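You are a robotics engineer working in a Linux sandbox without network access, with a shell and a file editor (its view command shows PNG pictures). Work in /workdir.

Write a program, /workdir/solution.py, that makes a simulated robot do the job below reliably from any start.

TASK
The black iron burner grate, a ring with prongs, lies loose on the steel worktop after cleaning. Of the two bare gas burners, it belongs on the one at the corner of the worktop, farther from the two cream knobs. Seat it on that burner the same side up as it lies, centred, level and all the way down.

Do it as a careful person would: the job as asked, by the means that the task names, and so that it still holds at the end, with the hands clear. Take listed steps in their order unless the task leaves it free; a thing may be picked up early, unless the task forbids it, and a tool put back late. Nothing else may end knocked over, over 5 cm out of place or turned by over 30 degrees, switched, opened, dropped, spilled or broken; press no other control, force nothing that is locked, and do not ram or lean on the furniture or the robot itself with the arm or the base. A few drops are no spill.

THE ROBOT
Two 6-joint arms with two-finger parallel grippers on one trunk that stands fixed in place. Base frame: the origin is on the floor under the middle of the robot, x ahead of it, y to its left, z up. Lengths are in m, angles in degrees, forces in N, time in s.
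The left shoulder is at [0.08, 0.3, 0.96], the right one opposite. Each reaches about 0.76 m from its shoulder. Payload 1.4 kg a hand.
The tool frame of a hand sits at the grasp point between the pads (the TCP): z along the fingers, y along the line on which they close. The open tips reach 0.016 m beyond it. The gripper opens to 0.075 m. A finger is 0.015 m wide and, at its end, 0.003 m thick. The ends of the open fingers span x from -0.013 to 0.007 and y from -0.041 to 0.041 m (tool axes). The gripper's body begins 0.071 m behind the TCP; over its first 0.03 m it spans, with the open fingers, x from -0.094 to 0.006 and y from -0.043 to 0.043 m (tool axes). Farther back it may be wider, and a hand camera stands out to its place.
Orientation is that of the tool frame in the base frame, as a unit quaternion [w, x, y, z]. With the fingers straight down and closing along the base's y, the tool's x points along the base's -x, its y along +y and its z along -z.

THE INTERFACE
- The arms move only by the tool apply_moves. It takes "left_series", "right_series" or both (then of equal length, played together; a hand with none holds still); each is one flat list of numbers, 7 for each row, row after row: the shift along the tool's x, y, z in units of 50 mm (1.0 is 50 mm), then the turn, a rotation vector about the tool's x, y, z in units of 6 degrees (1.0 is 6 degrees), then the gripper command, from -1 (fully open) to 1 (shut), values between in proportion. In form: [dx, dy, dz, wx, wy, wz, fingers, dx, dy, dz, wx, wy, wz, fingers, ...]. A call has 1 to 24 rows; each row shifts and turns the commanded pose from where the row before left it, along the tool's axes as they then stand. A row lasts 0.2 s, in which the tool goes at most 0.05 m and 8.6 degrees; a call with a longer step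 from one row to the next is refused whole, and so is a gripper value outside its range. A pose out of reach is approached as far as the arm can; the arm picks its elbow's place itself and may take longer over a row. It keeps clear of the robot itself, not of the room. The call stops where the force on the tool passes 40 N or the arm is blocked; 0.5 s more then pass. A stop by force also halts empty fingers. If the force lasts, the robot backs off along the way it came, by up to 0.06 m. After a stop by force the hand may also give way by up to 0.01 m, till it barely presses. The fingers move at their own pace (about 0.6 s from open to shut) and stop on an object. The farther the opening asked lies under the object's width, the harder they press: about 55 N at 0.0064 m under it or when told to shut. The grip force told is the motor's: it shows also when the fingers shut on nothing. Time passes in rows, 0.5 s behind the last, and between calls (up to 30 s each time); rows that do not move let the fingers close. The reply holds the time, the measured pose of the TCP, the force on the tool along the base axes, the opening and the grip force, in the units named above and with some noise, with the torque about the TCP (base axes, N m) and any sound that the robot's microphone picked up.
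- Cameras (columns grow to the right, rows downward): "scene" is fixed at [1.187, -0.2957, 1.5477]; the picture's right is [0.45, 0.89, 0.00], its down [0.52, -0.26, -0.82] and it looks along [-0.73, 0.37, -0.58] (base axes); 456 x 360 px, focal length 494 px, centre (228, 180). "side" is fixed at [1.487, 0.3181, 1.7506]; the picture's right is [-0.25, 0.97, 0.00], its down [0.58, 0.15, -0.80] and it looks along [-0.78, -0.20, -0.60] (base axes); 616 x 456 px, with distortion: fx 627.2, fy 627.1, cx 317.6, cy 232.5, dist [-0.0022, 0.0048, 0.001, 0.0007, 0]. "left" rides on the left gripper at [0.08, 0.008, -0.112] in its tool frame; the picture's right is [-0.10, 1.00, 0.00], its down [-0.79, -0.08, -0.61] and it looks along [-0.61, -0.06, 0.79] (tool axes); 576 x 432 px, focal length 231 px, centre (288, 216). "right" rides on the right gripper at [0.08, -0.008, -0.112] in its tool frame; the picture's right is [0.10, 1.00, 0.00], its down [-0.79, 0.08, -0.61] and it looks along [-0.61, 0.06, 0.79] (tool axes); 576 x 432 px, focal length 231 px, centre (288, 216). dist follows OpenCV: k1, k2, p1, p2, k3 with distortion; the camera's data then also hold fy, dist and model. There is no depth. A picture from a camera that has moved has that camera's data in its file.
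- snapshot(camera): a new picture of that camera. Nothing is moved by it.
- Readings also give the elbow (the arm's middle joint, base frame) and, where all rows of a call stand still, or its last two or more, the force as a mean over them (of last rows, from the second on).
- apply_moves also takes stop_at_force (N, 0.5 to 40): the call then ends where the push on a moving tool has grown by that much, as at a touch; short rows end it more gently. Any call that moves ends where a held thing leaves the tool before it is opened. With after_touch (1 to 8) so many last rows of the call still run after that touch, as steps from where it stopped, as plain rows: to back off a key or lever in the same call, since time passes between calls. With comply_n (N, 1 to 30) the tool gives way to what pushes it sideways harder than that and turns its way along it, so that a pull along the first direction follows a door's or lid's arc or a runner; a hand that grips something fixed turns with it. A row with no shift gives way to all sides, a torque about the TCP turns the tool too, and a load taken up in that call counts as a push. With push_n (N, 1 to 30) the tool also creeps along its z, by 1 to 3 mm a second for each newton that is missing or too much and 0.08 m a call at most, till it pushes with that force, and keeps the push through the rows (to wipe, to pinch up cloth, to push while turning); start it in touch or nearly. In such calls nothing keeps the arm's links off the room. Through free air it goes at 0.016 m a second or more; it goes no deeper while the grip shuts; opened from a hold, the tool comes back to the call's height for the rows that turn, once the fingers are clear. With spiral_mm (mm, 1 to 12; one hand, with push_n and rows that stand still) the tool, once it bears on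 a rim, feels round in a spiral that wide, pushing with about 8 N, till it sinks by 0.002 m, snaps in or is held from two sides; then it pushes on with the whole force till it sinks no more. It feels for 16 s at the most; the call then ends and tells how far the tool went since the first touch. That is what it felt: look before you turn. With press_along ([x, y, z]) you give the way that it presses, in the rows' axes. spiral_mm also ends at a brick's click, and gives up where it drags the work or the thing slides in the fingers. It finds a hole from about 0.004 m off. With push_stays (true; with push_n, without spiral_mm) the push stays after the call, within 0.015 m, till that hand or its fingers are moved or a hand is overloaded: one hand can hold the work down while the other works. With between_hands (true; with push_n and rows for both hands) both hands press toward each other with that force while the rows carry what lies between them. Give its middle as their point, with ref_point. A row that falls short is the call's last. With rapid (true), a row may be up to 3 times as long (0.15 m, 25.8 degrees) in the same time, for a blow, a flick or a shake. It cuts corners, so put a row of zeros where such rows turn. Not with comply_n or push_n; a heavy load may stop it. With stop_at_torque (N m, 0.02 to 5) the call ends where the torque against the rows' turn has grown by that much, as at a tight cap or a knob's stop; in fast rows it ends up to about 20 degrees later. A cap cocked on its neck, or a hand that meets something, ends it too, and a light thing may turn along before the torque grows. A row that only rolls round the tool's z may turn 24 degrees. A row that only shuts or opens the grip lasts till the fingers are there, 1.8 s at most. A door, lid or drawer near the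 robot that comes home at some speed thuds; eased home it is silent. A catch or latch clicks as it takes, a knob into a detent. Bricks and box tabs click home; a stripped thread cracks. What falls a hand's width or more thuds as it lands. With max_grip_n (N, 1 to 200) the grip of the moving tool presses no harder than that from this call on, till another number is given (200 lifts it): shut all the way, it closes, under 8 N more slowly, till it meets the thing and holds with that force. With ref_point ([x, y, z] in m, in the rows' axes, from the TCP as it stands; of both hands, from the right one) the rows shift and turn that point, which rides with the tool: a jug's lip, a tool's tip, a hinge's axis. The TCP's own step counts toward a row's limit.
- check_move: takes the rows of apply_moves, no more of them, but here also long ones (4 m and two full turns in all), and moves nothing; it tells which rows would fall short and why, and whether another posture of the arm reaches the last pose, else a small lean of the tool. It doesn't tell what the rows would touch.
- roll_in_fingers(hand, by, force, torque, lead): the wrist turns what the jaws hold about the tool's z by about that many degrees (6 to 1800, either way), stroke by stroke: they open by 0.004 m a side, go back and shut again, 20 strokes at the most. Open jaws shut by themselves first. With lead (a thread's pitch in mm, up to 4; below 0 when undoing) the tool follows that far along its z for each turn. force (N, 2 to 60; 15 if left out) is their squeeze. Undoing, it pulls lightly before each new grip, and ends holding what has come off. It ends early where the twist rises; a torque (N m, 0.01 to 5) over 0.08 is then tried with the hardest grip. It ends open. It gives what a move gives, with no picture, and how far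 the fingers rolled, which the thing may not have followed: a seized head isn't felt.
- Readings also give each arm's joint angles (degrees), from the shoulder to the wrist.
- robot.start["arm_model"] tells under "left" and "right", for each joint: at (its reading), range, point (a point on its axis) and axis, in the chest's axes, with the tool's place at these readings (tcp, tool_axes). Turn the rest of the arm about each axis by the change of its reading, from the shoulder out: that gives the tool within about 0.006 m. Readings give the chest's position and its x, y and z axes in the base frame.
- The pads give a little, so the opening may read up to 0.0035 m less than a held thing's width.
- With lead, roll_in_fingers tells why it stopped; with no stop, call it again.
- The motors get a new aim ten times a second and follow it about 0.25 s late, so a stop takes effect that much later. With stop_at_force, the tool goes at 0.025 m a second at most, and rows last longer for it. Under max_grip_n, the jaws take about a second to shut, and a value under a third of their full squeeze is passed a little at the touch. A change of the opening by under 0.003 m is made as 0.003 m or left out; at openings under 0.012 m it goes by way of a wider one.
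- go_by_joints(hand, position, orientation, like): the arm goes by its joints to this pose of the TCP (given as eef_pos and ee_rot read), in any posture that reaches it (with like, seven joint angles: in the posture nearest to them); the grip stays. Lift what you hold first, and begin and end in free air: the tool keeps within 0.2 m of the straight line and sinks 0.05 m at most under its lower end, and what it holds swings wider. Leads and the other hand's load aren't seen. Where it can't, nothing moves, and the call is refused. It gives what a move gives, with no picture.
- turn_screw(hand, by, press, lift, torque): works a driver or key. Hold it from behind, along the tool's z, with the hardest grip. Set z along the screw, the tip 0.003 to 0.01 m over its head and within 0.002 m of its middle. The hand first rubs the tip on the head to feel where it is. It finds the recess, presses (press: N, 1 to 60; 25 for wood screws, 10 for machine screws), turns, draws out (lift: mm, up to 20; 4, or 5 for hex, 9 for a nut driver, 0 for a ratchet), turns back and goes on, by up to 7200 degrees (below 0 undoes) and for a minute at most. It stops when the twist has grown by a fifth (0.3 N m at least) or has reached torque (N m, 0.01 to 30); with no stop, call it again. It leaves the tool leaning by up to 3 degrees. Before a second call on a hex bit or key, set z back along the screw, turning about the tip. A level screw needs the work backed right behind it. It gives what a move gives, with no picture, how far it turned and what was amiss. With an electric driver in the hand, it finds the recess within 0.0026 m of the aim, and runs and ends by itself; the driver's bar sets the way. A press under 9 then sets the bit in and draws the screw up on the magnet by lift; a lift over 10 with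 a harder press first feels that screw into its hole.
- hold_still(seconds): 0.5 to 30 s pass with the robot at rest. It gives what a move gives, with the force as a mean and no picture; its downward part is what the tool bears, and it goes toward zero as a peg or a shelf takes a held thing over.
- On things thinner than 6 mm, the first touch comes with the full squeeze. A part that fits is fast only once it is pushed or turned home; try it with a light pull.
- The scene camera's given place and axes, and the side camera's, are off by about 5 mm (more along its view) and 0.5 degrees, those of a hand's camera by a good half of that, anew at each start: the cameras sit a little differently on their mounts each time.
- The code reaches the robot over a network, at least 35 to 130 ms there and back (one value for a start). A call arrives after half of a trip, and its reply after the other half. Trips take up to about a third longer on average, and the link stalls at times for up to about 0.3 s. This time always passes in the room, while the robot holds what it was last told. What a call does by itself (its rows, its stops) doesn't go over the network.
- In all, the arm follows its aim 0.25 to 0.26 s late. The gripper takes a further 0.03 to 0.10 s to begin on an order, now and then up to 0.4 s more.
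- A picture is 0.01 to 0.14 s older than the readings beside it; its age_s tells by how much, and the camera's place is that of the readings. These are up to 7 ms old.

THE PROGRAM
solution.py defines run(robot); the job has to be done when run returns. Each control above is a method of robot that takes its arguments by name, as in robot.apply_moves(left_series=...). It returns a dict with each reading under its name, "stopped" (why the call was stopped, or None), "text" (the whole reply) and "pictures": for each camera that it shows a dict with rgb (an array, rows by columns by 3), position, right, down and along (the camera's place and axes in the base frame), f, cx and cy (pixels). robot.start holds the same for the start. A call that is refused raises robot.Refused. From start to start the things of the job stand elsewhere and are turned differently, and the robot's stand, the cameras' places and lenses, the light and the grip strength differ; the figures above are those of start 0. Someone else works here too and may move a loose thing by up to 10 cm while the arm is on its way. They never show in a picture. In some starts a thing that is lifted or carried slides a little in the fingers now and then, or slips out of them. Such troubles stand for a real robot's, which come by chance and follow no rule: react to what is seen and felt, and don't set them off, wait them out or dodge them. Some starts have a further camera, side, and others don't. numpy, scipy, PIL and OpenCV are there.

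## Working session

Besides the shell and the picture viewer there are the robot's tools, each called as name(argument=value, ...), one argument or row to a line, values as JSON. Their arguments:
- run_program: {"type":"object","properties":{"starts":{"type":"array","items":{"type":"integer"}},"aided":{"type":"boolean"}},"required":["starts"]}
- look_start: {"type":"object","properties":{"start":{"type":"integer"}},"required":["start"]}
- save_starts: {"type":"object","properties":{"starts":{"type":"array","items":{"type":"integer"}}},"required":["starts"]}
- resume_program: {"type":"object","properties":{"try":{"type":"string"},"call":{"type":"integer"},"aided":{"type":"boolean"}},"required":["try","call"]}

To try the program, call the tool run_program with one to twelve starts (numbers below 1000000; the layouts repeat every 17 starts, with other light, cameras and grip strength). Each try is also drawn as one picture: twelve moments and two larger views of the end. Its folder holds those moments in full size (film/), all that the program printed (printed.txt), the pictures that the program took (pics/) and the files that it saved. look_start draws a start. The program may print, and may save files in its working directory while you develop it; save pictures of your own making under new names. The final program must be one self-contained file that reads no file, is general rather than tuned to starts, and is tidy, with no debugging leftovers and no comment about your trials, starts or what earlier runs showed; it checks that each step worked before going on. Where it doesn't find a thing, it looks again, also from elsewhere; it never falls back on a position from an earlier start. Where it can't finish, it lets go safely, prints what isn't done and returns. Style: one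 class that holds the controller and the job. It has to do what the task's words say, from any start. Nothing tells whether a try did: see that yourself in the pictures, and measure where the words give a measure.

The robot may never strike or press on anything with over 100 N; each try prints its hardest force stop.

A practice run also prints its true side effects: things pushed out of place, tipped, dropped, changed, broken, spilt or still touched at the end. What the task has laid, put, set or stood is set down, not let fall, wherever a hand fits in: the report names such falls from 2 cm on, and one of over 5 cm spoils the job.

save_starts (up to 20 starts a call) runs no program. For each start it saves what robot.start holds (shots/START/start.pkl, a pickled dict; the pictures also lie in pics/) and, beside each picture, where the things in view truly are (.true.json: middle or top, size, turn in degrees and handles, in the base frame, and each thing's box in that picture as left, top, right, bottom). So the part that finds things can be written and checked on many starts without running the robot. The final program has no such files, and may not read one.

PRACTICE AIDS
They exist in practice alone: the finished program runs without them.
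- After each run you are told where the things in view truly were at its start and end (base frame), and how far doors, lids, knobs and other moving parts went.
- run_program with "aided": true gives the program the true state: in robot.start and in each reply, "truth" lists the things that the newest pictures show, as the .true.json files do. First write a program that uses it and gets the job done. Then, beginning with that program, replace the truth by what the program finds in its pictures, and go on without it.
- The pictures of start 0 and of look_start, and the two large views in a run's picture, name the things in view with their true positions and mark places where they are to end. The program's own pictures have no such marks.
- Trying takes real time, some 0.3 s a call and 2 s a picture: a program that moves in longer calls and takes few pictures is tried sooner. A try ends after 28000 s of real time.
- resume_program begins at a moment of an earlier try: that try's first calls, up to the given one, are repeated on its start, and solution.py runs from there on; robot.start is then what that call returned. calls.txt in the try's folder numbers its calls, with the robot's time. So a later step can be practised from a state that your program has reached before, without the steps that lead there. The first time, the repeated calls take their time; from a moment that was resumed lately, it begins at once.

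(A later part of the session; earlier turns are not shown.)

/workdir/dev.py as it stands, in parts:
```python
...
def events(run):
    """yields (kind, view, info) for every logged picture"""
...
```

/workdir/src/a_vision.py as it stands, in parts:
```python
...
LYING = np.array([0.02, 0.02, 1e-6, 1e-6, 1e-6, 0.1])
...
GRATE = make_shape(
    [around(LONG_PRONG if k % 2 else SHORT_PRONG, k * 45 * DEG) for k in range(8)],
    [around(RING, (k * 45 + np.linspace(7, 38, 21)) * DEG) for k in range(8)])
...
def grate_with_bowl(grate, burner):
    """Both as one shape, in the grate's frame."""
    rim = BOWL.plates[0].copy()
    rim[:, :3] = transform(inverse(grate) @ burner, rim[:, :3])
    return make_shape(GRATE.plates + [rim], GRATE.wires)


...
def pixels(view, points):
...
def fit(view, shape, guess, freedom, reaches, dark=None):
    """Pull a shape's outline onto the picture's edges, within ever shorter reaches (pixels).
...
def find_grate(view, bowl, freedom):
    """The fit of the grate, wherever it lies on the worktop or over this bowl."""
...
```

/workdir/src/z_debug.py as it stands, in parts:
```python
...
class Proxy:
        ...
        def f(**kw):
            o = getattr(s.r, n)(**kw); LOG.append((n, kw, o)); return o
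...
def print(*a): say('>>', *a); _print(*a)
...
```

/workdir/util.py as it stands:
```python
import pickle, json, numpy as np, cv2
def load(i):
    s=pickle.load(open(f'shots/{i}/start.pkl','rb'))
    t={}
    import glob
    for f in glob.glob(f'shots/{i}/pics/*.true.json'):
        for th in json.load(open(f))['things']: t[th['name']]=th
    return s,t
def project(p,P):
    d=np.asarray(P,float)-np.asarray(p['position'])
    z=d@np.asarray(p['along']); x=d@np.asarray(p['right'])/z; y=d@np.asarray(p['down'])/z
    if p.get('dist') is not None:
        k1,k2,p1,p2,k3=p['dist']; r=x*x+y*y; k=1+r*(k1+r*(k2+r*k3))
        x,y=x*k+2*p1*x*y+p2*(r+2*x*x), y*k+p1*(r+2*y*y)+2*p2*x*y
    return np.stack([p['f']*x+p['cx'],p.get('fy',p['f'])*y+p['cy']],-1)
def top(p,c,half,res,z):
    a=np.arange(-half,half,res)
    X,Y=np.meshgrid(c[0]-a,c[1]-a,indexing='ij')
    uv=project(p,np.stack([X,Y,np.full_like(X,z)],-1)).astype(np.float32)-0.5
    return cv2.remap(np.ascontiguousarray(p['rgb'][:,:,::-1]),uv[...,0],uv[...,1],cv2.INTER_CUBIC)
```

```bash
cd /workdir && cat src/b_arm.py
```

```text
# ---------------------------------------------------------------- arms

def arm_geometry(model, chest):
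    """The lengths of an arm, from the joint axes in the robot's own model of it."""
    points, axes = np.array(model["point"]), np.array(model["axis"])
    wrist = points[5] + axes[5] * (axes[5] @ (points[6] - points[5]))
    return SimpleNamespace(
        foot=np.r_[points[0, :2], points[1, 2]] + chest, offset=length((points[1] - points[0])[:2]),
        links=length(np.diff([points[1], points[3], points[4], wrist], axis=0)),
        wrist=np.array(model["tool_axes"]) @ (wrist - model["tcp"]))


def joints_for(arm, tool):
    """The angles (swing, shoulder, elbow, wrist pitch, wrist yaw, roll) for one
    tool pose or a stack of them, and the reach that the arm has left there."""
    upper, fore, last = arm.links
    x, y, z = np.moveaxis(tool[..., :3, :3] @ arm.wrist + tool[..., :3, 3] - arm.foot, -1, 0)
    swing = np.arctan2(y, x)
    cos, sin = np.cos(swing)[..., None], np.sin(swing)[..., None]
    ahead = cos * tool[..., 0, :3] + sin * tool[..., 1, :3]
    aside = cos * tool[..., 1, :3] - sin * tool[..., 0, :3]
    pitch = np.arctan2(ahead[..., 2], tool[..., 2, 2]) % (2 * np.pi)
    out, up = np.hypot(x, y) - arm.offset - last * np.sin(pitch), z - last * np.cos(pitch)
    span = np.hypot(out, up)
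    elbow = np.arccos(np.clip((span ** 2 - upper ** 2 - fore ** 2) / (2 * upper * fore), -1, 0.965))
    shoulder = np.arctan2(out, up) - np.arctan2(fore * np.sin(elbow), upper + fore * np.cos(elbow))
    angles = [swing, shoulder, elbow, pitch - shoulder - elbow,
              -np.arcsin(aside[..., 2]), np.arctan2(aside[..., 0], aside[..., 1])]
    return np.stack(angles, -1), upper + fore - span


def joint_frames(arm, angles):
    """The poses of the six joints and, last, that of the tool."""
    steps = [arm.foot, (arm.offset, 0, 0), *((0, 0, link) for link in arm.links), (0, 0, 0)]
    frames = [np.eye(4)]
    for step, axis, angle in zip(steps, JOINT_AXES, angles):
        frames.append(frames[-1] @ shift(*step) @ turn(*axis * angle))
    return frames[1:] + [frames[-1] @ shift(*-arm.wrist)]


def load_torques(arm, angles, centre):
    """The joint torques that bear the grate's weight, acting at this point."""
    return np.array([frame[:3, :3] @ axis @ np.cross(centre - frame[:3, 3], [0, 0, WEIGHT])
                     for frame, axis in zip(joint_frames(arm, angles), JOINT_AXES)])


def arm_shape(arm, tool):
    """Strings of balls, a little fuller than the arm, its gripper and its camera."""
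    def balls(frame, *rows):
        rows = np.array(rows)
        return np.c_[transform(frame, rows[:, :3]), rows[:, 3]]

    frames = joint_frames(arm, joints_for(arm, tool)[0])
    links = [balls(frame, [0, 0, 0, 0.048]) for frame in frames[1:5]]
    gripper = balls(tool, [-0.044, 0, -0.095, 0.062], [-0.02, 0, -0.035, 0.048], [0, 0, -0.01, 0.036])
    return make_shape([], [np.vstack(links + [gripper]),
                           balls(frames[4], [0, 0, 0, 0.04], [-0.065, 0, 0, 0.04]),
                           balls(tool, [0, 0, -0.15, 0.012], [0.08, 0, -0.12, 0.022])])


def leaning(azimuth, tilt):
    """The tool with its fingers tilted from straight down toward this azimuth."""
    return turn(z=azimuth) @ turn(y=np.pi - tilt)


def resting(arm, swing, height):
    """The tool drawn in toward its arm's foot, at this swing of the arm."""
    return shift(*arm.foot[:2], height) @ turn(z=swing) @ shift(0.3) @ leaning(0, 35 * DEG)


def end_as_read(arm, leg, start):
    """What the readings will be at the end of a leg, if the joints read as wrongly as at its start."""
    read, planned_start, planned_end = joints_for(arm, np.array([start, leg.start, leg.end]))[0]
    end = joint_frames(arm, planned_end + read - planned_start)[-1]
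    end[:3, 3] = (leg.end + start - leg.start)[:3, 3]
    return end


def swinging_path(arm, start, end, stride, least):
    """Tool poses from start to end that go round the arm's foot and ease in and
    out, each with the share of the way that it has come."""
    swing = joints_for(arm, end)[0][0] - joints_for(arm, start)[0][0]
    rest = difference(turn_about(arm.foot, [0, 0, -swing]) @ end, start)
    whole = difference(end, start)
    count = int(max(1.6 * length(whole[:3]) / stride, 0.5 * length(whole[3:]) / stride, least)) + 1
    shares = (1 - np.cos(np.linspace(0, np.pi, count + 1)[1:])) / 2
    return [(share, turn_about(arm.foot, [0, 0, swing * share]) @ nudged(start, rest * share))
            for share in shares]


def rows_between(start, end, grip):
    """The rows of apply_moves that lead from one commanded pose to another."""
    whole = difference(end, start)
    count = int(max(length(whole[:3]) / 0.049, length(whole[3:]) / (8.4 * DEG))) + 1
    poses = [nudged(start, whole * k / count) for k in range(count + 1)]
    steps = [inverse(a) @ b for a, b in zip(poses, poses[1:])]
    return [np.r_[step[:3, 3] / 0.05, rotation_vector(step) / (6 * DEG), grip] for step in steps]


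# ---------------------------------------------------------------- planning

def strain(arm, tools):
    """How awkward it is to work at these tool poses; infinite where the arm can't."""
    angles, spare = joints_for(arm, shift(z=LIFT) @ tools)
    spare = spare - arm.shortfall
    pitch, yaw, roll = np.moveaxis(np.abs(angles[..., 3:]) / DEG, -1, 0)
    cost = (np.maximum(0.03 - spare, 0) / 0.018) ** 2 + (yaw / 45) ** 4 + (roll / 70) ** 4
    return np.where((spare > 0.0065) & (pitch < 80) & (yaw < 70) & (roll < 100), cost, np.inf)


def plan_carry(arms, grate, burner):
    """The first leg of the easiest way to the burner, or None where the grate is too far off to lift."""
    lying = (heading(grate) - heading(burner) + 45 * DEG) % (90 * DEG) - 45 * DEG
    skews = np.r_[np.clip(lying, -20 * DEG, 20 * DEG), np.arange(-15, 16, 5) * DEG]
    seats = [burner @ turn(z=skew) for skew in skews]
    side = np.sign((inverse(burner) @ grate)[1, 3])
    halts = [burner @ shift(-nearer, side * aside) @ turn(z=angle) for nearer in (0.03, 0.045, 0.06)
             for aside in np.arange(0.15, 0.31, 0.015) for angle in CIRCLE[:18:2]]
    halts = [halt for halt in halts if transform(inverse(burner) @ halt, GRATE.points)[:, 0].min() > -0.165]
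    places = np.array([grate] + seats + halts)

    kinds = [(hand, way, tilt) for hand in arms for way in (-1, 1) for tilt in (30, 35, 40, 44, 48)]
    holds = np.array([[turn(z=prong) @ shift(*GRIP_POINT * [1, -way, 1]) @ leaning(way * 90 * DEG, tilt * DEG)
                       for prong in QUARTERS] for _, way, tilt in kinds])
    by_prong = np.array([strain(arms[hand], places[:, None] @ hold) + ((tilt - 30) / 18) ** 3
                         for (hand, _, tilt), hold in zip(kinds, holds)])
    costs = by_prong.min(2) + 2.5
    to_go = np.r_[np.inf, 0, 0.3 + (skews[1:] / (20 * DEG)) ** 2, np.full(len(halts), np.inf)]
    for _ in range(2):
        to_go = np.minimum(to_go, (costs + (costs + to_go).min(1, keepdims=True)).min(0))
    totals = costs[:, :1] + costs + to_go
    if np.isinf(totals.min()):
        return None
    kind, place = np.unravel_index(totals.argmin(), totals.shape)
    first, last = holds[kind, by_prong[kind, [0, place]].argmin(1)]
    return SimpleNamespace(hand=kinds[kind][0], hold=first, start=grate @ first, end=places[place] @ last,
                           lifts=True, seats=place <= len(seats))


def plan_pull(arms, grate):
    """How to slide the grate nearer by the end of a prong, or None where none is in reach."""
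    holds = [turn(z=prong) @ shift(*PULL_POINT) @ leaning(np.pi, 45 * DEG) for prong in CIRCLE[::9]]
    cost, hand, hold = min(((strain(arms[hand], grate @ hold), hand, hold) for hand in arms for hold in holds),
                           key=lambda choice: choice[0])
    start = grate @ hold
    end = shift(*0.08 * unit((start - grate)[:2, 3])) @ start
    return None if np.isinf(cost) else SimpleNamespace(hand=hand, hold=hold, start=start, end=end, lifts=False)
```

```bash
cd /workdir && cat src/c_job.py src/z_debug.py dev.py
```

```text
# ---------------------------------------------------------------- the job

class GrateSeater:
    """Moves the arms and does the job. A step that didn't work raises RuntimeError."""

    def __init__(self, robot):
        self.robot = robot
        self.readings = robot.start
        self.cameras = [name for name in robot.start["pictures"] if name not in HANDS]
        self.burners = {}
        self.hand_at_work = None
        self.hands_out = list(HANDS)
        self.arms = {hand: arm_geometry(robot.start["arm_model"][hand], robot.start["chest position"])
                     for hand in HANDS}
        for hand, arm in self.arms.items():
            arm.grip, arm.burden, arm.shortfall = OPEN, np.zeros(3), 0.0
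            arm.mount, arm.mount_count = np.eye(4), 0
            self.restart_from_readings(hand)

    # Moving

    def tool(self, hand):
        w, x, y, z = self.readings[f"{hand}_ee_rot"]
        return shift(*self.readings[f"{hand}_eef_pos"]) @ turn(*Rotation.from_quat([x, y, z, w]).as_rotvec())

    def opening(self, hand):
        return self.readings[f"{hand}_grip_width"]

    def restart_from_readings(self, hand):
        arm = self.arms[hand]
        arm.goal = arm.command = self.tool(hand)
        arm.load, arm.trim = 0.0, np.zeros(6)

    def rows_to(self, hand, goal, load, trim, stride):
        """Rows that lead the soft joints by as much as the borne share of the grate makes them sag."""
        arm, rows = self.arms[hand], []
        for share, pose in swinging_path(arm, arm.goal, goal, stride, 6 * abs(load - arm.load)):
            angles = joints_for(arm, nudged(pose, arm.trim + share * (trim - arm.trim)))[0]
            sag = load_torques(arm, angles, transform(pose, arm.burden)[0]) / STIFFNESS
            command = joint_frames(arm, angles + sag * (arm.load + share * (load - arm.load)))[-1]
            rows += rows_between(arm.command, command, arm.grip)
            arm.command = command
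        arm.goal, arm.load, arm.trim = goal, load, trim
        return rows

    def play(self, rows):
        count = max(map(len, rows.values()))
        for hand in rows:
            rows[hand] += [np.r_[np.zeros(6), self.arms[hand].grip]] * (count - len(rows[hand]))
        for first in range(0, count, 24):
            self.readings = self.robot.apply_moves(
                **{f"{hand}_series": np.ravel(rows[hand][first:first + 24]).tolist() for hand in rows})
            if self.readings["stopped"] or "out of reach" in self.readings["text"]:
                for hand in rows:
                    self.restart_from_readings(hand)
                raise RuntimeError(self.readings["stopped"] or "a pose was out of reach")

    def move(self, goals, load=0.0, trim=np.zeros(6), stride=0.045):
        self.play({hand: self.rows_to(hand, goal, load, trim, stride) for hand, goal in goals.items()})

    def move_exactly(self, hand, goal, within, load=0.0, stride=0.015, weights=ANY_ERROR):
        """Move, then trim the command until the readings agree with the goal."""
        trim = self.arms[hand].trim
        for _ in range(4):
            self.move({hand: goal}, load, trim, stride)
            error = difference(goal, self.tool(hand))
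            if length(error * weights) < within:
                return
            trim = np.clip(trim + error * (weights > 0), -MOST_TRIM, MOST_TRIM)
        if length(error * weights) > 0.03:
            raise RuntimeError(f"the {hand} hand was held back")

    def set_grip(self, hand, grip):
        self.arms[hand].grip = grip
        self.play({hand: [np.r_[np.zeros(6), grip]] * 3})

    def ease_down(self, hand):
        """Give in to the held grate until the worktop bears it and the hand sinks no further."""
        for _ in range(6):
            before = self.tool(hand)
            self.move({hand: shift(z=-0.008) @ before})
            if (before - self.tool(hand))[2, 3] < 0.002:
                return

    def clear_hands(self):
        """Let go of the grate where it lies, draw back and swing the hands out of the cameras' way."""
        hand = self.hand_at_work
        if hand:
            if self.arms[hand].grip == SHUT and self.opening(hand) > 0.002:
                self.ease_down(hand)
            self.set_grip(hand, OPEN)
            self.move({hand: shift(z=0.01) @ self.tool(hand) @ shift(z=-0.06)}, stride=0.025)
            self.hand_at_work = None
        if self.hands_out:
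            self.move({hand: shift(z=max(0, TRAVEL_HEIGHT - self.tool(hand)[2, 3])) @ self.arms[hand].goal
                       for hand in self.hands_out})
            self.move({hand: resting(self.arms[hand], HANDS[hand] * 75 * DEG, TRAVEL_HEIGHT + 0.02)
                       for hand in self.hands_out})
            self.hands_out = []

    # Looking

    def view(self, camera):
        """A new picture with the robot masked. A hand's own fingers tell how its camera sits."""
        view = make_view(self.robot.snapshot(camera=camera)["pictures"][camera])
        if camera not in HANDS:
            for hand, arm in self.arms.items():
                view.hidden |= silhouette(view, arm_shape(arm, self.tool(hand)), np.eye(4))
            return view
        arm, tool, shape = self.arms[camera], self.tool(camera), fingers(self.opening(camera))
        view.hidden[int(view.centre[1] + 0.3 * view.focal[1]):] = 1
        seen = fit(view, shape, tool, 0.3 * UNTURNED, WIDE_REACHES)
        if seen.share > 0.6 and seen.count > arm.mount_count:
            arm.mount, arm.mount_count = inverse(seen.pose) @ tool, seen.count
        view.pose = tool @ arm.mount @ inverse(tool) @ view.pose
        view.hidden |= cv2.dilate(silhouette(view, shape, tool), np.ones((11, 11), np.uint8))
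        return view

    def look_from_afar(self):
        """The poses of the grate and of its burner by the fixed cameras, or None.

        Each camera measures from the burner as it first saw it, so that its own error drops out."""
        found = []
        for camera in self.cameras:
            view, burner = self.view(camera), self.burners.get(camera)
            grate, burner = find_both(view) if burner is None else (find_grate(view, burner, LYING), burner)
            self.burners[camera] = burner
            if grate and burner is not None:
                found.append((grate.count, grate.pose, burner))
        if not found:
            return None
        counts, grates, burners = map(np.array, zip(*found))
        offsets, best = (grates - burners)[:, :2, 3], counts.argmax()
        mean = np.average(offsets, 0, counts * (length(offsets - offsets[best]) < 0.008))
        return grates[best], shift(*offsets[best] - mean) @ burners[best]

    def look_by_hand(self, hand, swing):
        self.hands_out = [hand]
        self.move({hand: resting(self.arms[hand], -HANDS[hand] * swing, LOOKOUT_HEIGHT)})
        grate, burner = find_both_aslant(self.view(hand))
        self.clear_hands()
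        return None if burner is None else (grate.pose, burner)

    def survey(self):
        """The poses of the grate and of its burner, from wherever they can be seen."""
        found = self.look_from_afar() or self.look_from_afar()
        for swing in 25 * DEG, 40 * DEG:
            for hand in HANDS:
                found = found or self.look_by_hand(hand, swing)
        if not found:
            raise RuntimeError("the grate or its burner isn't to be seen")
        return found

    def sight(self, hand, guess, dark, rough=False):
        """The grate's pose near a guess, as this hand's camera and readings have it."""
        view, guesses = self.view(hand), [guess]
        if rough:
            guesses += likely_poses(view, dark, guess, self.tool(hand)[:3, 3])
        best = max((fit(view, GRATE, pose, FREE, WIDE_REACHES, dark) for pose in guesses),
                   key=lambda grate: grate.count)
        if best.share < 0.5:
            raise RuntimeError("the grate isn't where it was seen")
        return best.pose

    # Handling

    def take(self, leg, grate, burner):
        """Bring the fingers round the prong by sight and shut them."""
        hand, arm, dark = leg.hand, self.arms[leg.hand], grate_with_bowl(grate, burner)
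        self.hands_out = [hand]
        self.move({hand: shift(z=0.05) @ leg.start @ shift(z=-0.06)})
        grate = self.sight(hand, grate, dark, rough=True)
        planned, spare = joints_for(arm, np.array([leg.start, grate @ leg.hold]))[1]
        arm.shortfall = max(arm.shortfall, planned - spare)
        if spare < 0.006:
            raise RuntimeError("the prong is farther off than it seemed")
        self.hand_at_work = hand
        self.move_exactly(hand, grate @ leg.hold @ shift(z=-0.04), 0.005, stride=0.025)
        grate = self.sight(hand, grate, dark)
        for _ in range(3):
            self.move_exactly(hand, grate @ leg.hold, 0.002)
            grate = self.sight(hand, grate, dark)
            miss = (inverse(self.tool(hand)) @ grate @ leg.hold)[:3, 3]
            if length(miss * [1, 0.5, 1]) < 0.003:
                self.set_grip(hand, SHUT)
                self.check_hold(leg)
                return
        raise RuntimeError("the fingers didn't get round the prong")

    def check_hold(self, leg):
        least, most = GRIP_WIDTHS if leg.lifts else PULL_WIDTHS
        if not least < self.opening(leg.hand) < most:
            raise RuntimeError("the fingers don't hold the prong")

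    def carry(self, leg):
        """Lift the held grate just clear of the worktop, carry it and set it down."""
        self.arms[leg.hand].burden = inverse(leg.hold)[:3, 3]
        start = self.tool(leg.hand)
        end = end_as_read(self.arms[leg.hand], leg, start)
        for pose in start, end:
            self.move_exactly(leg.hand, shift(z=LIFT) @ pose, 0.005, load=1.0, stride=0.025)
            self.check_hold(leg)
        self.set_down(leg, end)
        if leg.seats:
            self.centre(leg)

    def set_down(self, leg, pose):
        self.move_exactly(leg.hand, shift(z=0.003) @ pose, 0.0015, load=1.0, stride=0.005, weights=LEVEL_ERROR)
        self.move({leg.hand: shift(z=-0.006) @ pose})
        self.check_hold(leg)

    def centre(self, leg):
        """Shift the held grate to the burner's middle, as far as the cameras see past the arm."""
        for _ in range(4):
            found = self.look_from_afar()
            if not found:
                return
            grate, burner = found
            way = (burner - grate)[:2, 3]
            if not 0.6 * TOLERANCE < length(way) < 0.04:
                return
            self.set_down(leg, shift(*way) @ self.tool(leg.hand))

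    def pull(self, leg):
        self.move({leg.hand: end_as_read(self.arms[leg.hand], leg, self.tool(leg.hand))}, stride=0.012)
        self.check_hold(leg)

    def advance(self, grate, burner):
        """Take the grate one leg of its way."""
        leg = plan_carry(self.arms, grate, burner) or plan_pull(self.arms, grate)
        if leg is None:
            raise RuntimeError("the grate is out of reach")
        self.take(leg, grate, burner)
        if leg.lifts:
            self.carry(leg)
        else:
            self.pull(leg)

    def work(self):
        state = "the grate wasn't found"
        for rounds_left in range(ROUNDS, -1, -1):
            try:
                self.clear_hands()
                grate, burner = self.survey()
                offset = length((grate - burner)[:2, 3])
                state = f"the grate was last seen {1000 * offset:.0f} mm from the corner burner's middle"
                if offset < TOLERANCE:
                    print(f"Done: {state}.")
                    return
                if rounds_left:
                    self.advance(grate, burner)
            except (RuntimeError, self.robot.Refused) as trouble:
                print(f"A step failed: {trouble}.")
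        print(f"Not done, the grate isn't seated: {state}.")


def run(robot):
    GrateSeater(robot).work()


# ================= development only
import pickle, traceback
np.set_printoptions(suppress=True, linewidth=250)
LOG, LINES = [], []
def say(*a): LINES.append(' '.join(str(x) for x in a))
def truth_of(r, name='burner grate'):
    for t in r.get('truth') or []:
        if isinstance(t, dict) and t.get('name') == name: return t
class Proxy:
    def __init__(s, r): s.r = r; s.start = r.start; s.Refused = r.Refused; LOG.append(('start', None, r.start))
    def __getattr__(s, n):
        def f(**kw):
            o = getattr(s.r, n)(**kw); LOG.append((n, kw, o)); return o
        return f
_fit = fit; FITS = []
def fit(*a, **k):
    o = _fit(*a, **k); FITS.append(o); return o
class Debug(GrateSeater):
    def play(s, rows):
        try: super().play(rows)
        finally:
            r = s.readings; t = truth_of(r)
            who = [f.name for f in traceback.extract_stack() if f.name in ('take','carry','pull','ease_down','clear_hands','set_grip','survey','set_down')]
            for h in rows:
                a = s.arms[h]; T = s.tool(h); q, m = joints_for(a, T); d = difference(T, a.goal)
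                LOG.append(('state', h, dict(goal=a.goal, command=a.command, load=a.load, trim=a.trim.copy(), burden=a.burden, tool=T, who=who, truth=t)))
                say(f"{r['time']:5.1f} {who[-1] if who else '':8s} {h[0]} n{len(rows[h]):2d} p{T[:3,3].round(3)} e{(d[:3]*1000).round(1)}{(d[3:]/DEG).round(1)} lag{((joints_for(a,a.command)[0]-q)/DEG).round(1)} m{m*1000:.0f} F{length(np.array(r[h+'_contact_force'])):.0f} w{r[h+'_grip_width']*1000:.1f}",
                    r['stopped'] or '', f"| {t['centre'][:2]} y{t['yaw']} t{t['tilt']} {t['foot_top_z']}" if t else '')
    def truth_rel(s):
        t = truth_of(s.readings); b = truth_of(LOG[0][2], "right burner's grate seat")
        return f"true{((np.array(t['centre'])-b['top'])[:2]*1000).round()} t{t['tilt']}" if t and b else ''
    def look_from_afar(s):
        o = super().look_from_afar(); say('  afar', o and f"{((o[0]-o[1])[:2,3]*1000).round(1)} yaw{(heading(o[0])/DEG+45)%90-45:.0f}", NEAR, s.truth_rel()); NEAR.clear()
        LOG.append(('afar', dict(s.burners), o)); return o
    def look_by_hand(s, *a):
        o = super().look_by_hand(*a); say('  byhand', a, o and f"{o[0][:3,3].round(3)} {((o[0]-o[1])[:2,3]*1000).round(1)} yaw{(heading(o[0])/DEG+45)%90-45:.0f}", NEAR, s.truth_rel()); NEAR.clear(); return o
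    def sight(s, hand, guess, dark, *a, **k):
        n = len(FITS); G = None
        try:
            G = super().sight(hand, guess, dark, *a, **k); return G
        finally:
            F = FITS[n:]; b = max(F[1:], key=lambda f: f.count); d = difference(b.pose, guess)
            say(f"  sight fing{F[0].share:.2f}{((inverse(F[0].pose)@s.tool(hand))[:3,3]*1000).round(1)} sh{[round(float(f.share),2) for f in F[1:]]} n{b.count} doubt{b.doubt*1000:.1f} d{(d[:3]*1000).round(1)}{(d[3:]/DEG).round(1)}")
            LOG.append(('sight', hand, dict(guess=guess, dark=dark, pose=b.pose, ok=G is not None, tool=s.tool(hand), mount=s.arms[hand].mount, opening=s.opening(hand))))
    def take(s, leg, grate, burner):
        T = grate @ leg.hold
        say(f"== {leg.hand} tilt{np.arccos(-T[2,2])/DEG:.0f} az{np.arctan2(T[1,2],T[0,2])/DEG:.0f} at{T[:3,3].round(3)} turn{difference(leg.end,leg.start)[5]/DEG:.0f} to{(inverse(burner)@leg.end@inverse(leg.hold))[:2,3].round(3)} {'' if leg.lifts else 'PULL'}")
        LOG.append(('leg', leg, (grate, burner))); return super().take(leg, grate, burner)
    def check_hold(s, leg):
        super().check_hold(leg); t = truth_of(s.readings)
        if TILTS and t and s.arms[leg.hand].load:
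            G = shift(*np.array(t['centre'])-[0,0,.012]) @ turn(z=t['yaw']*DEG); T = s.tool(leg.hand); inward = unit((T@inverse(leg.hold)-T)[:3,3]*[1,1,0]); fwd = unit(T[:3,2]*[1,1,0]); o=[]
            for c, B in s.burners.items():
                v = s.view(c); v.hidden |= silhouette(v, arm_shape(s.arms[leg.hand], T), np.eye(4)); g = shift(*B[:3,3]-truth_of(LOG[0][2], "right burner's grate seat")['top'])@G
                f = fit(v, GRATE, g, FREE*[1,1,.05,1,1,1], (4,4,3,3,2,2), grate_with_bowl(g,B)); o.append(f"{(-f.pose[:3,2]@inward/DEG):.1f},{(-f.pose[:3,2]@fwd/DEG):.1f} n{f.count}")
            n=(T@inverse(leg.hold))[:3,2]
            say('  rise inward,fwd', o, f"read {-n@inward/DEG:.1f},{-n@fwd/DEG:.1f}", t['tilt'], t['foot_top_z'])
TILTS = False; NEAR = []; _find = find_grate
def find_grate(v, b, f):
    o = _find(v, b, f); NEAR.append(o and f"{((o.pose-b)[:2,3]*1000).round(1)} sh{o.share:.2f} n{o.count}"); return o
_print = print
def print(*a): say('>>', *a); _print(*a)
def run(robot):
    try: Debug(Proxy(robot)).work()
    except Exception: say(traceback.format_exc()); print(traceback.format_exc()[-600:])
    pickle.dump(LOG, open('log.pkl', 'wb')); open('trace.txt', 'w').write('\n'.join(LINES) + '\n')
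import sys; sys.path.insert(0,'/workdir/src')
from prog import *
import prog as A, pickle
from util import load
from vis0 import tile
np.set_printoptions(suppress=True,linewidth=200)
def tcp(r,h):
    w,x,y,z=r[h+'_ee_rot']; return shift(*r[h+'_eef_pos'])@turn(*Rotation.from_quat([x,y,z,w]).as_rotvec())
def draw(v,shape,T,dark=None,S=3,crop=True):
    P,at,n=contour(v,shape,T,dark or shape); d,f=edge_offsets(v,at,n,2); f&=np.abs(d)<1
    im=cv2.resize((255*(v.rgb[:,:,::-1]/255.)**.6).astype(np.uint8),None,fx=S,fy=S,interpolation=cv2.INTER_CUBIC)
    for p,k in zip(at,f): cv2.circle(im,tuple(int(x) for x in (p+.5)*S),2,(0,255,0) if k else (0,0,255),-1)
    if not crop: return im
    lo=np.maximum(at.min(0)*S-20,0).astype(int); hi=(at.max(0)*S+20).astype(int)
    return im[lo[1]:hi[1],lo[0]:hi[0]]
def events(run):
    """yields (kind, view, info) for every logged picture"""
    log=pickle.load(open(f'runs/{run}/log.pkl','rb')); s=log[0][2]; last=s
    arms={h:arm_geometry(s['arm_model'][h],s['chest position']) for h in HANDS}; pend=[]
    seat=[t for t in s.get('truth') or [] if 'seat' in t['name']]
    for k,a,o in log:
        if k=='apply_moves': last=o
        if k=='leg': leg=a
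        if k=='snapshot': pend.append((a['camera'],o))
        t=[t for t in last.get('truth') or [] if t['name']=='burner grate']
        if k=='afar':
            for c,r in pend:
                if c in HANDS or a.get(c) is None: continue
                v=make_view(r['pictures'][c])
                for h in HANDS: v.hidden|=silhouette(v,arm_shape(arms[h],tcp(last,h)),np.eye(4))
                G=shift(*(np.array(t[0]['centre'])-seat[0]['top'])[:2])@shift(*a[c][:3,3])@turn(z=t[0]['yaw']*DEG) if t and seat else None
                yield 'afar',v,SimpleNamespace(cam=c,burner=a[c],true=G,held=min(last[h+'_grip_width'] for h in HANDS)<0.07,time=last['time'])
            pend=[]
        if k=='sight':
            v=make_view(pend[-1][1]['pictures'][a]); T=o['tool']; v.hidden[int(v.centre[1]+0.3*v.focal[1]):]=1
            v.pose=T@o['mount']@inverse(T)@v.pose; v.hidden|=cv2.dilate(silhouette(v,fingers(o['opening']),T),np.ones((11,11),np.uint8)); pend=[]
            yield 'sight',v,SimpleNamespace(hand=a,leg=leg,time=last['time'],truth=t and t[0],**o)
```

```bash
cd /workdir && ls runs && nproc && cat > t_held.py <<'E'
from dev import *
import glob,os
from multiprocessing import Pool
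def one(run):
    out=[]
    for k,v,i in events(run):
        if k!='afar' or i.true is None: continue
        g=find_grate(v,i.burner,LYING)
        t=fit(v,GRATE,i.true,LYING,(4,3,2,2),grate_with_bowl(i.true,i.burner))
        e=lambda f:((f.pose-i.true)[:2,3]*1000).round(1)
        out.append(f"{run} t{i.time:.0f} {i.cam:5s} held{int(i.held)} true{((i.true-i.burner)[:2,3]*1000).round()} | "+(f"{e(g)} sh{g.share:.2f} n{g.count} dbt{g.doubt*1000:.2f}" if g else 'None')+f" | from truth {e(t)} sh{t.share:.2f} n{t.count} dbt{t.doubt*1000:.2f}")
    return out
if __name__=='__main__':
    runs=sorted(os.path.basename(p) for p in glob.glob('runs/008_*'))
    for o in Pool(4).map(one,runs):
        for l in o:
            if 'held1' in l: print(l)
E
time python t_held.py | sed -E 's/ +/ /g; s/\[ /[/g; s/ \]/]/g'
```

```text
002_start0
003_start1
004_start1
005_start0
005_start10
005_start5
006_start0
006_start10
006_start3
006_start5
007_start0
007_start10
007_start3
007_start5
008_start1
008_start11
008_start12
008_start13
008_start14
008_start15
008_start2
008_start4
008_start6
008_start7
008_start8
008_start9
2
008_start1 t73 scene held1 true[-3. 0.] | [0.5 -0.8] sh0.98 n174 dbt0.60 | from truth [0.5 -0.8] sh0.97 n175 dbt0.60
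008_start1 t73 side held1 true[-3. 0.] | [-15.4 -13.3] sh0.51 n71 dbt1.23 | from truth [0.4 -0.3] sh0.97 n64 dbt0.92
008_start1 t79 scene held1 true[-3. 2.] | [0.3 -0.9] sh0.98 n176 dbt0.61 | from truth [0.3 -0.9] sh0.98 n171 dbt0.63
008_start1 t79 side held1 true[-3. 2.] | [-15.9 -14.9] sh0.50 n65 dbt1.28 | from truth [0.3 -0.6] sh0.92 n60 dbt0.90
008_start1 t88 scene held1 true[-1. 3.] | [0. -0.8] sh0.96 n178 dbt0.59 | from truth [0.1 -0.7] sh0.95 n177 dbt0.60
008_start1 t88 side held1 true[-1. 3.] | [0.1 -0.6] sh0.91 n60 dbt0.95 | from truth [0. -0.6] sh0.88 n57 dbt0.96
008_start1 t94 scene held1 true[-1. 3.] | [-0. -0.4] sh0.96 n180 dbt0.59 | from truth [-0. -0.4] sh0.96 n180 dbt0.59
008_start1 t94 side held1 true[-1. 3.] | [-0.3 -0.1] sh0.93 n57 dbt0.97 | from truth [-0.4 -0.1] sh0.93 n56 dbt0.98
008_start11 t37 scene held1 true[2. 0.] | [-0.4 -1.8] sh0.92 n60 dbt0.82 | from truth [-0.4 -1.8] sh0.92 n61 dbt0.82
008_start11 t37 side held1 true[2. 0.] | [-0.1 -1.4] sh0.80 n83 dbt0.52 | from truth [-0. -1.4] sh0.81 n85 dbt0.51
008_start12 t110 scene held1 true[1. -5.] | [-0. 1.6] sh0.79 n146 dbt0.61 | from truth [0. 1.7] sh0.74 n144 dbt0.61
008_start12 t110 side held1 true[1. -5.] | [-116.5 154.1] sh0.84 n158 dbt1.01 | from truth [-0.9 -0.] sh0.83 n87 dbt0.63
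008_start13 t34 scene held1 true[0. -4.] | [-0.4 0.2] sh0.92 n186 dbt0.56 | from truth [-0.4 0.2] sh0.92 n187 dbt0.56
008_start13 t34 side held1 true[0. -4.] | [0.2 -2.1] sh0.96 n91 dbt0.48 | from truth [0.2 -2.1] sh0.96 n92 dbt0.48
008_start13 t43 scene held1 true[-2. 0.] | [-0.3 -0.5] sh0.96 n178 dbt0.58 | from truth [-0.3 -0.5] sh0.97 n178 dbt0.58
008_start13 t43 side held1 true[-2. 0.] | [0.3 -2.8] sh0.98 n91 dbt0.49 | from truth [0.3 -2.7] sh0.95 n89 dbt0.48
008_start13 t50 scene held1 true[0. 0.] | [-0.6 0.3] sh0.95 n178 dbt0.59 | from truth [-0.7 0.4] sh0.92 n181 dbt0.57
008_start13 t50 side held1 true[0. 0.] | [-0.1 -2.] sh0.99 n93 dbt0.48 | from truth [-0.1 -2.] sh0.98 n97 dbt0.47
008_start14 t120 scene held1 true[0. 5.] | [-0.3 -0.9] sh0.92 n97 dbt0.54 | from truth [-0.3 -0.9] sh0.93 n99 dbt0.54
008_start14 t120 side held1 true[0. 5.] | [-0.7 -2.1] sh0.98 n160 dbt0.57 | from truth [-0.6 -2.1] sh0.97 n165 dbt0.57
008_start14 t128 scene held1 true[-1. 4.] | [0.3 -1.2] sh0.92 n98 dbt0.54 | from truth [0.3 -1.2] sh0.92 n98 dbt0.54
008_start14 t128 side held1 true[-1. 4.] | [-0. -2.4] sh0.99 n157 dbt0.58 | from truth [-0. -2.4] sh0.96 n161 dbt0.57
008_start15 t72 scene held1 true[-3. -2.] | None | from truth [3.9 0.3] sh0.65 n33 dbt3.04
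008_start15 t72 side held1 true[-3. -2.] | [0.1 -0.5] sh0.90 n138 dbt0.62 | from truth [0.1 -0.5] sh0.89 n138 dbt0.62
008_start15 t79 scene held1 true[-2. 0.] | None | from truth [0.1 1.2] sh0.69 n36 dbt2.88
008_start15 t79 side held1 true[-2. 0.] | [-0.7 -1.1] sh0.97 n150 dbt0.62 | from truth [-0.6 -1.] sh0.94 n147 dbt0.62
008_start15 t85 scene held1 true[-2. 1.] | [-2.9 3.2] sh0.62 n43 dbt3.07 | from truth [3.6 0.7] sh0.62 n34 dbt3.31
008_start15 t85 side held1 true[-2. 1.] | [0.2 -1.1] sh0.98 n153 dbt0.60 | from truth [0.2 -1.1] sh0.97 n156 dbt0.60
008_start15 t91 scene held1 true[0. 2.] | None | from truth [4.3 0.3] sh0.61 n35 dbt2.82
008_start15 t91 side held1 true[0. 2.] | [0.1 -0.9] sh0.98 n165 dbt0.58 | from truth [0.1 -0.8] sh0.98 n165 dbt0.58
008_start2 t73 scene held1 true[-7. -1.] | [-13.6 12.2] sh0.52 n56 dbt2.30 | from truth [-1.2 1.1] sh0.81 n47 dbt1.89
008_start2 t73 side held1 true[-7. -1.] | [0.5 -0.9] sh0.93 n140 dbt0.37 | from truth [0.5 -0.9] sh0.93 n140 dbt0.37
008_start2 t79 scene held1 true[-2. 0.] | [-0.6 -0.] sh0.73 n44 dbt1.85 | from truth [-0.6 -0.] sh0.73 n44 dbt1.85
008_start2 t79 side held1 true[-2. 0.] | [0.4 -1.7] sh0.95 n126 dbt0.39 | from truth [0.4 -1.7] sh0.94 n126 dbt0.39
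008_start4 t70 scene held1 true[-3. 1.] | [0.2 -0.7] sh0.80 n81 dbt0.76 | from truth [0.2 -0.7] sh0.81 n81 dbt0.76
008_start4 t70 side held1 true[-3. 1.] | [-0.8 -2.] sh0.78 n96 dbt0.41 | from truth [-0.6 -1.9] sh0.89 n97 dbt0.41
008_start4 t78 scene held1 true[0. 1.] | [0.3 -0.3] sh0.75 n80 dbt0.75 | from truth [0.3 -0.3] sh0.75 n80 dbt0.75
008_start4 t78 side held1 true[0. 1.] | [-0.5 -1.5] sh0.92 n98 dbt0.40 | from truth [-0.5 -1.5] sh0.93 n100 dbt0.39
008_start6 t94 scene held1 true[-2. 4.] | [0.3 -1.1] sh0.93 n161 dbt0.49 | from truth [0.3 -1.1] sh0.92 n162 dbt0.49
008_start6 t94 side held1 true[-2. 4.] | [0.3 -1.5] sh0.96 n155 dbt0.70 | from truth [0.2 -1.5] sh0.94 n153 dbt0.70
008_start6 t100 scene held1 true[-3. 4.] | [0.5 -0.7] sh0.95 n162 dbt0.50 | from truth [0.5 -0.7] sh0.94 n161 dbt0.50
008_start6 t100 side held1 true[-3. 4.] | [0.2 -1.3] sh0.94 n146 dbt0.71 | from truth [0.3 -1.3] sh0.94 n147 dbt0.71
008_start6 t108 scene held1 true[-3. 3.] | [0.5 -1.7] sh0.96 n161 dbt0.50 | from truth [0.5 -1.6] sh0.95 n161 dbt0.50
008_start6 t108 side held1 true[-3. 3.] | [0.4 -2.] sh0.95 n148 dbt0.72 | from truth [0.4 -2.] sh0.95 n146 dbt0.72
008_start6 t114 scene held1 true[-4. 4.] | [0.3 -1.6] sh0.96 n165 dbt0.50 | from truth [0.3 -1.5] sh0.93 n161 dbt0.50
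008_start6 t114 side held1 true[-4. 4.] | [-0.1 -2.2] sh0.97 n148 dbt0.72 | from truth [-0. -2.2] sh0.96 n150 dbt0.72
008_start7 t107 scene held1 true[4. -1.] | [0.4 -0.8] sh0.88 n169 dbt0.52 | from truth [0.4 -0.8] sh0.95 n167 dbt0.53
008_start7 t107 side held1 true[4. -1.] | [1. -1.] sh0.76 n78 dbt0.65 | from truth [-0.1 -1.5] sh0.80 n71 dbt0.66
008_start7 t114 scene held1 true[-1. 1.] | [0.1 -0.4] sh0.95 n164 dbt0.53 | from truth [0.1 -0.4] sh0.94 n163 dbt0.53
008_start7 t114 side held1 true[-1. 1.] | [-0.4 -1.2] sh0.76 n66 dbt0.64 | from truth [-0.4 -1.2] sh0.74 n63 dbt0.65
008_start8 t40 scene held1 true[-7. 0.] | [-16.8 2.] sh0.59 n47 dbt1.39 | from truth [11.4 -5.] sh0.49 n32 dbt1.81
008_start8 t40 side held1 true[-7. 0.] | [0.8 0.] sh0.69 n54 dbt1.46 | from truth [0.5 0.4] sh0.67 n53 dbt1.45
008_start8 t47 scene held1 true[-4. 2.] | [-17.1 10.] sh0.51 n58 dbt1.67 | from truth [12.1 -5.1] sh0.53 n36 dbt1.84
008_start8 t47 side held1 true[-4. 2.] | [1. 0.2] sh0.68 n52 dbt1.42 | from truth [1.1 0.] sh0.68 n52 dbt1.40
008_start8 t54 scene held1 true[15. -5.] | None | from truth [-0.5 2.7] sh0.49 n24 dbt2.52
008_start8 t54 side held1 true[15. -5.] | [-1.7 2.1] sh0.72 n52 dbt1.16 | from truth [-1.5 1.9] sh0.72 n47 dbt1.17
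008_start8 t63 scene held1 true[-3. -1.] | [-21.6 4.3] sh0.56 n45 dbt1.63 | from truth [-0.4 2.5] sh0.70 n44 dbt2.06
008_start8 t63 side held1 true[-3. -1.] | [-9.6 5.8] sh0.57 n47 dbt1.26 | from truth [0.5 -0.3] sh0.75 n53 dbt1.19
008_start8 t112 scene held1 true[-2. -1.] | [-22.1 3.2] sh0.59 n48 dbt1.35 | from truth [8.5 -5.8] sh0.45 n30 dbt1.87
008_start8 t112 side held1 true[-2. -1.] | [-7.5 -15.7] sh0.53 n69 dbt1.75 | from truth [0.5 0.2] sh0.77 n61 dbt1.19
008_start8 t118 scene held1 true[6. 17.] | [9.2 5.1] sh0.55 n76 dbt1.13 | from truth [0.6 2.7] sh0.61 n65 dbt1.65
008_start8 t118 side held1 true[6. 17.] | [-2.8 5.] sh0.72 n66 dbt0.94 | from truth [-2.4 4.4] sh0.65 n53 dbt1.14
008_start8 t127 scene held1 true[-10. -2.] | [-2.4 2.2] sh0.63 n52 dbt1.98 | from truth [4.5 -3.4] sh0.62 n39 dbt1.99
008_start8 t127 side held1 true[-10. -2.] | [-0.7 0.8] sh0.63 n51 dbt1.29 | from truth [-0.6 0.7] sh0.62 n51 dbt1.27
008_start8 t133 scene held1 true[-2. -2.] | [-22.1 2.6] sh0.64 n48 dbt1.54 | from truth [1.2 0.2] sh0.59 n35 dbt2.71
008_start8 t133 side held1 true[-2. -2.] | [0.8 -0.1] sh0.76 n61 dbt1.13 | from truth [0.8 -0.2] sh0.77 n61 dbt1.13
008_start9 t33 scene held1 true[-8. -3.] | [-0.4 -0.6] sh0.97 n57 dbt0.68 | from truth [-0.3 -0.7] sh0.98 n57 dbt0.68
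008_start9 t33 side held1 true[-8. -3.] | [-0.4 -0.4] sh0.85 n147 dbt0.47 | from truth [-0.5 -0.4] sh0.86 n145 dbt0.47
008_start9 t39 scene held1 true[0. 1.] | [0.1 0.1] sh0.99 n75 dbt0.59 | from truth [0. 0.1] sh0.99 n73 dbt0.60
008_start9 t39 side held1 true[0. 1.] | [1.7 0.3] sh0.94 n130 dbt0.50 | from truth [1.9 0.4] sh0.91 n139 dbt0.49
real	1m29.519s
user	2m39.133s
sys	0m3.791s
```

```bash
cd /workdir && cat > t_mask.py <<'E'
from dev import *
ims=[]
for run,t in (('008_start12',110),('008_start8',40),('008_start1',73)):
    for k,v,i in events(run):
        if k=='afar' and abs(i.time-t)<1:
            S=3
            im=cv2.resize((255*(v.rgb[:,:,::-1]/255.)**.7).astype(np.uint8),None,fx=S,fy=S,interpolation=cv2.INTER_CUBIC)
            m=cv2.resize(v.hidden,None,fx=S,fy=S,interpolation=cv2.INTER_NEAREST)
            cs,_=cv2.findContours(m,cv2.RETR_LIST,cv2.CHAIN_APPROX_NONE); cv2.drawContours(im,cs,-1,(0,255,255),1)
            c=(pixels(v,i.burner[:3,3][None])[0]*S).astype(int)
            im=cv2.copyMakeBorder(im,400,400,400,400,cv2.BORDER_CONSTANT)
            ims.append(im[c[1]+400-330:c[1]+400+170,c[0]+400-300:c[0]+400+300])
cv2.imwrite('my/mask1.png',np.vstack([np.hstack(ims[0::2]),np.hstack(ims[1::2])]))
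E
python t_mask.py
```

```text
(no output)
```

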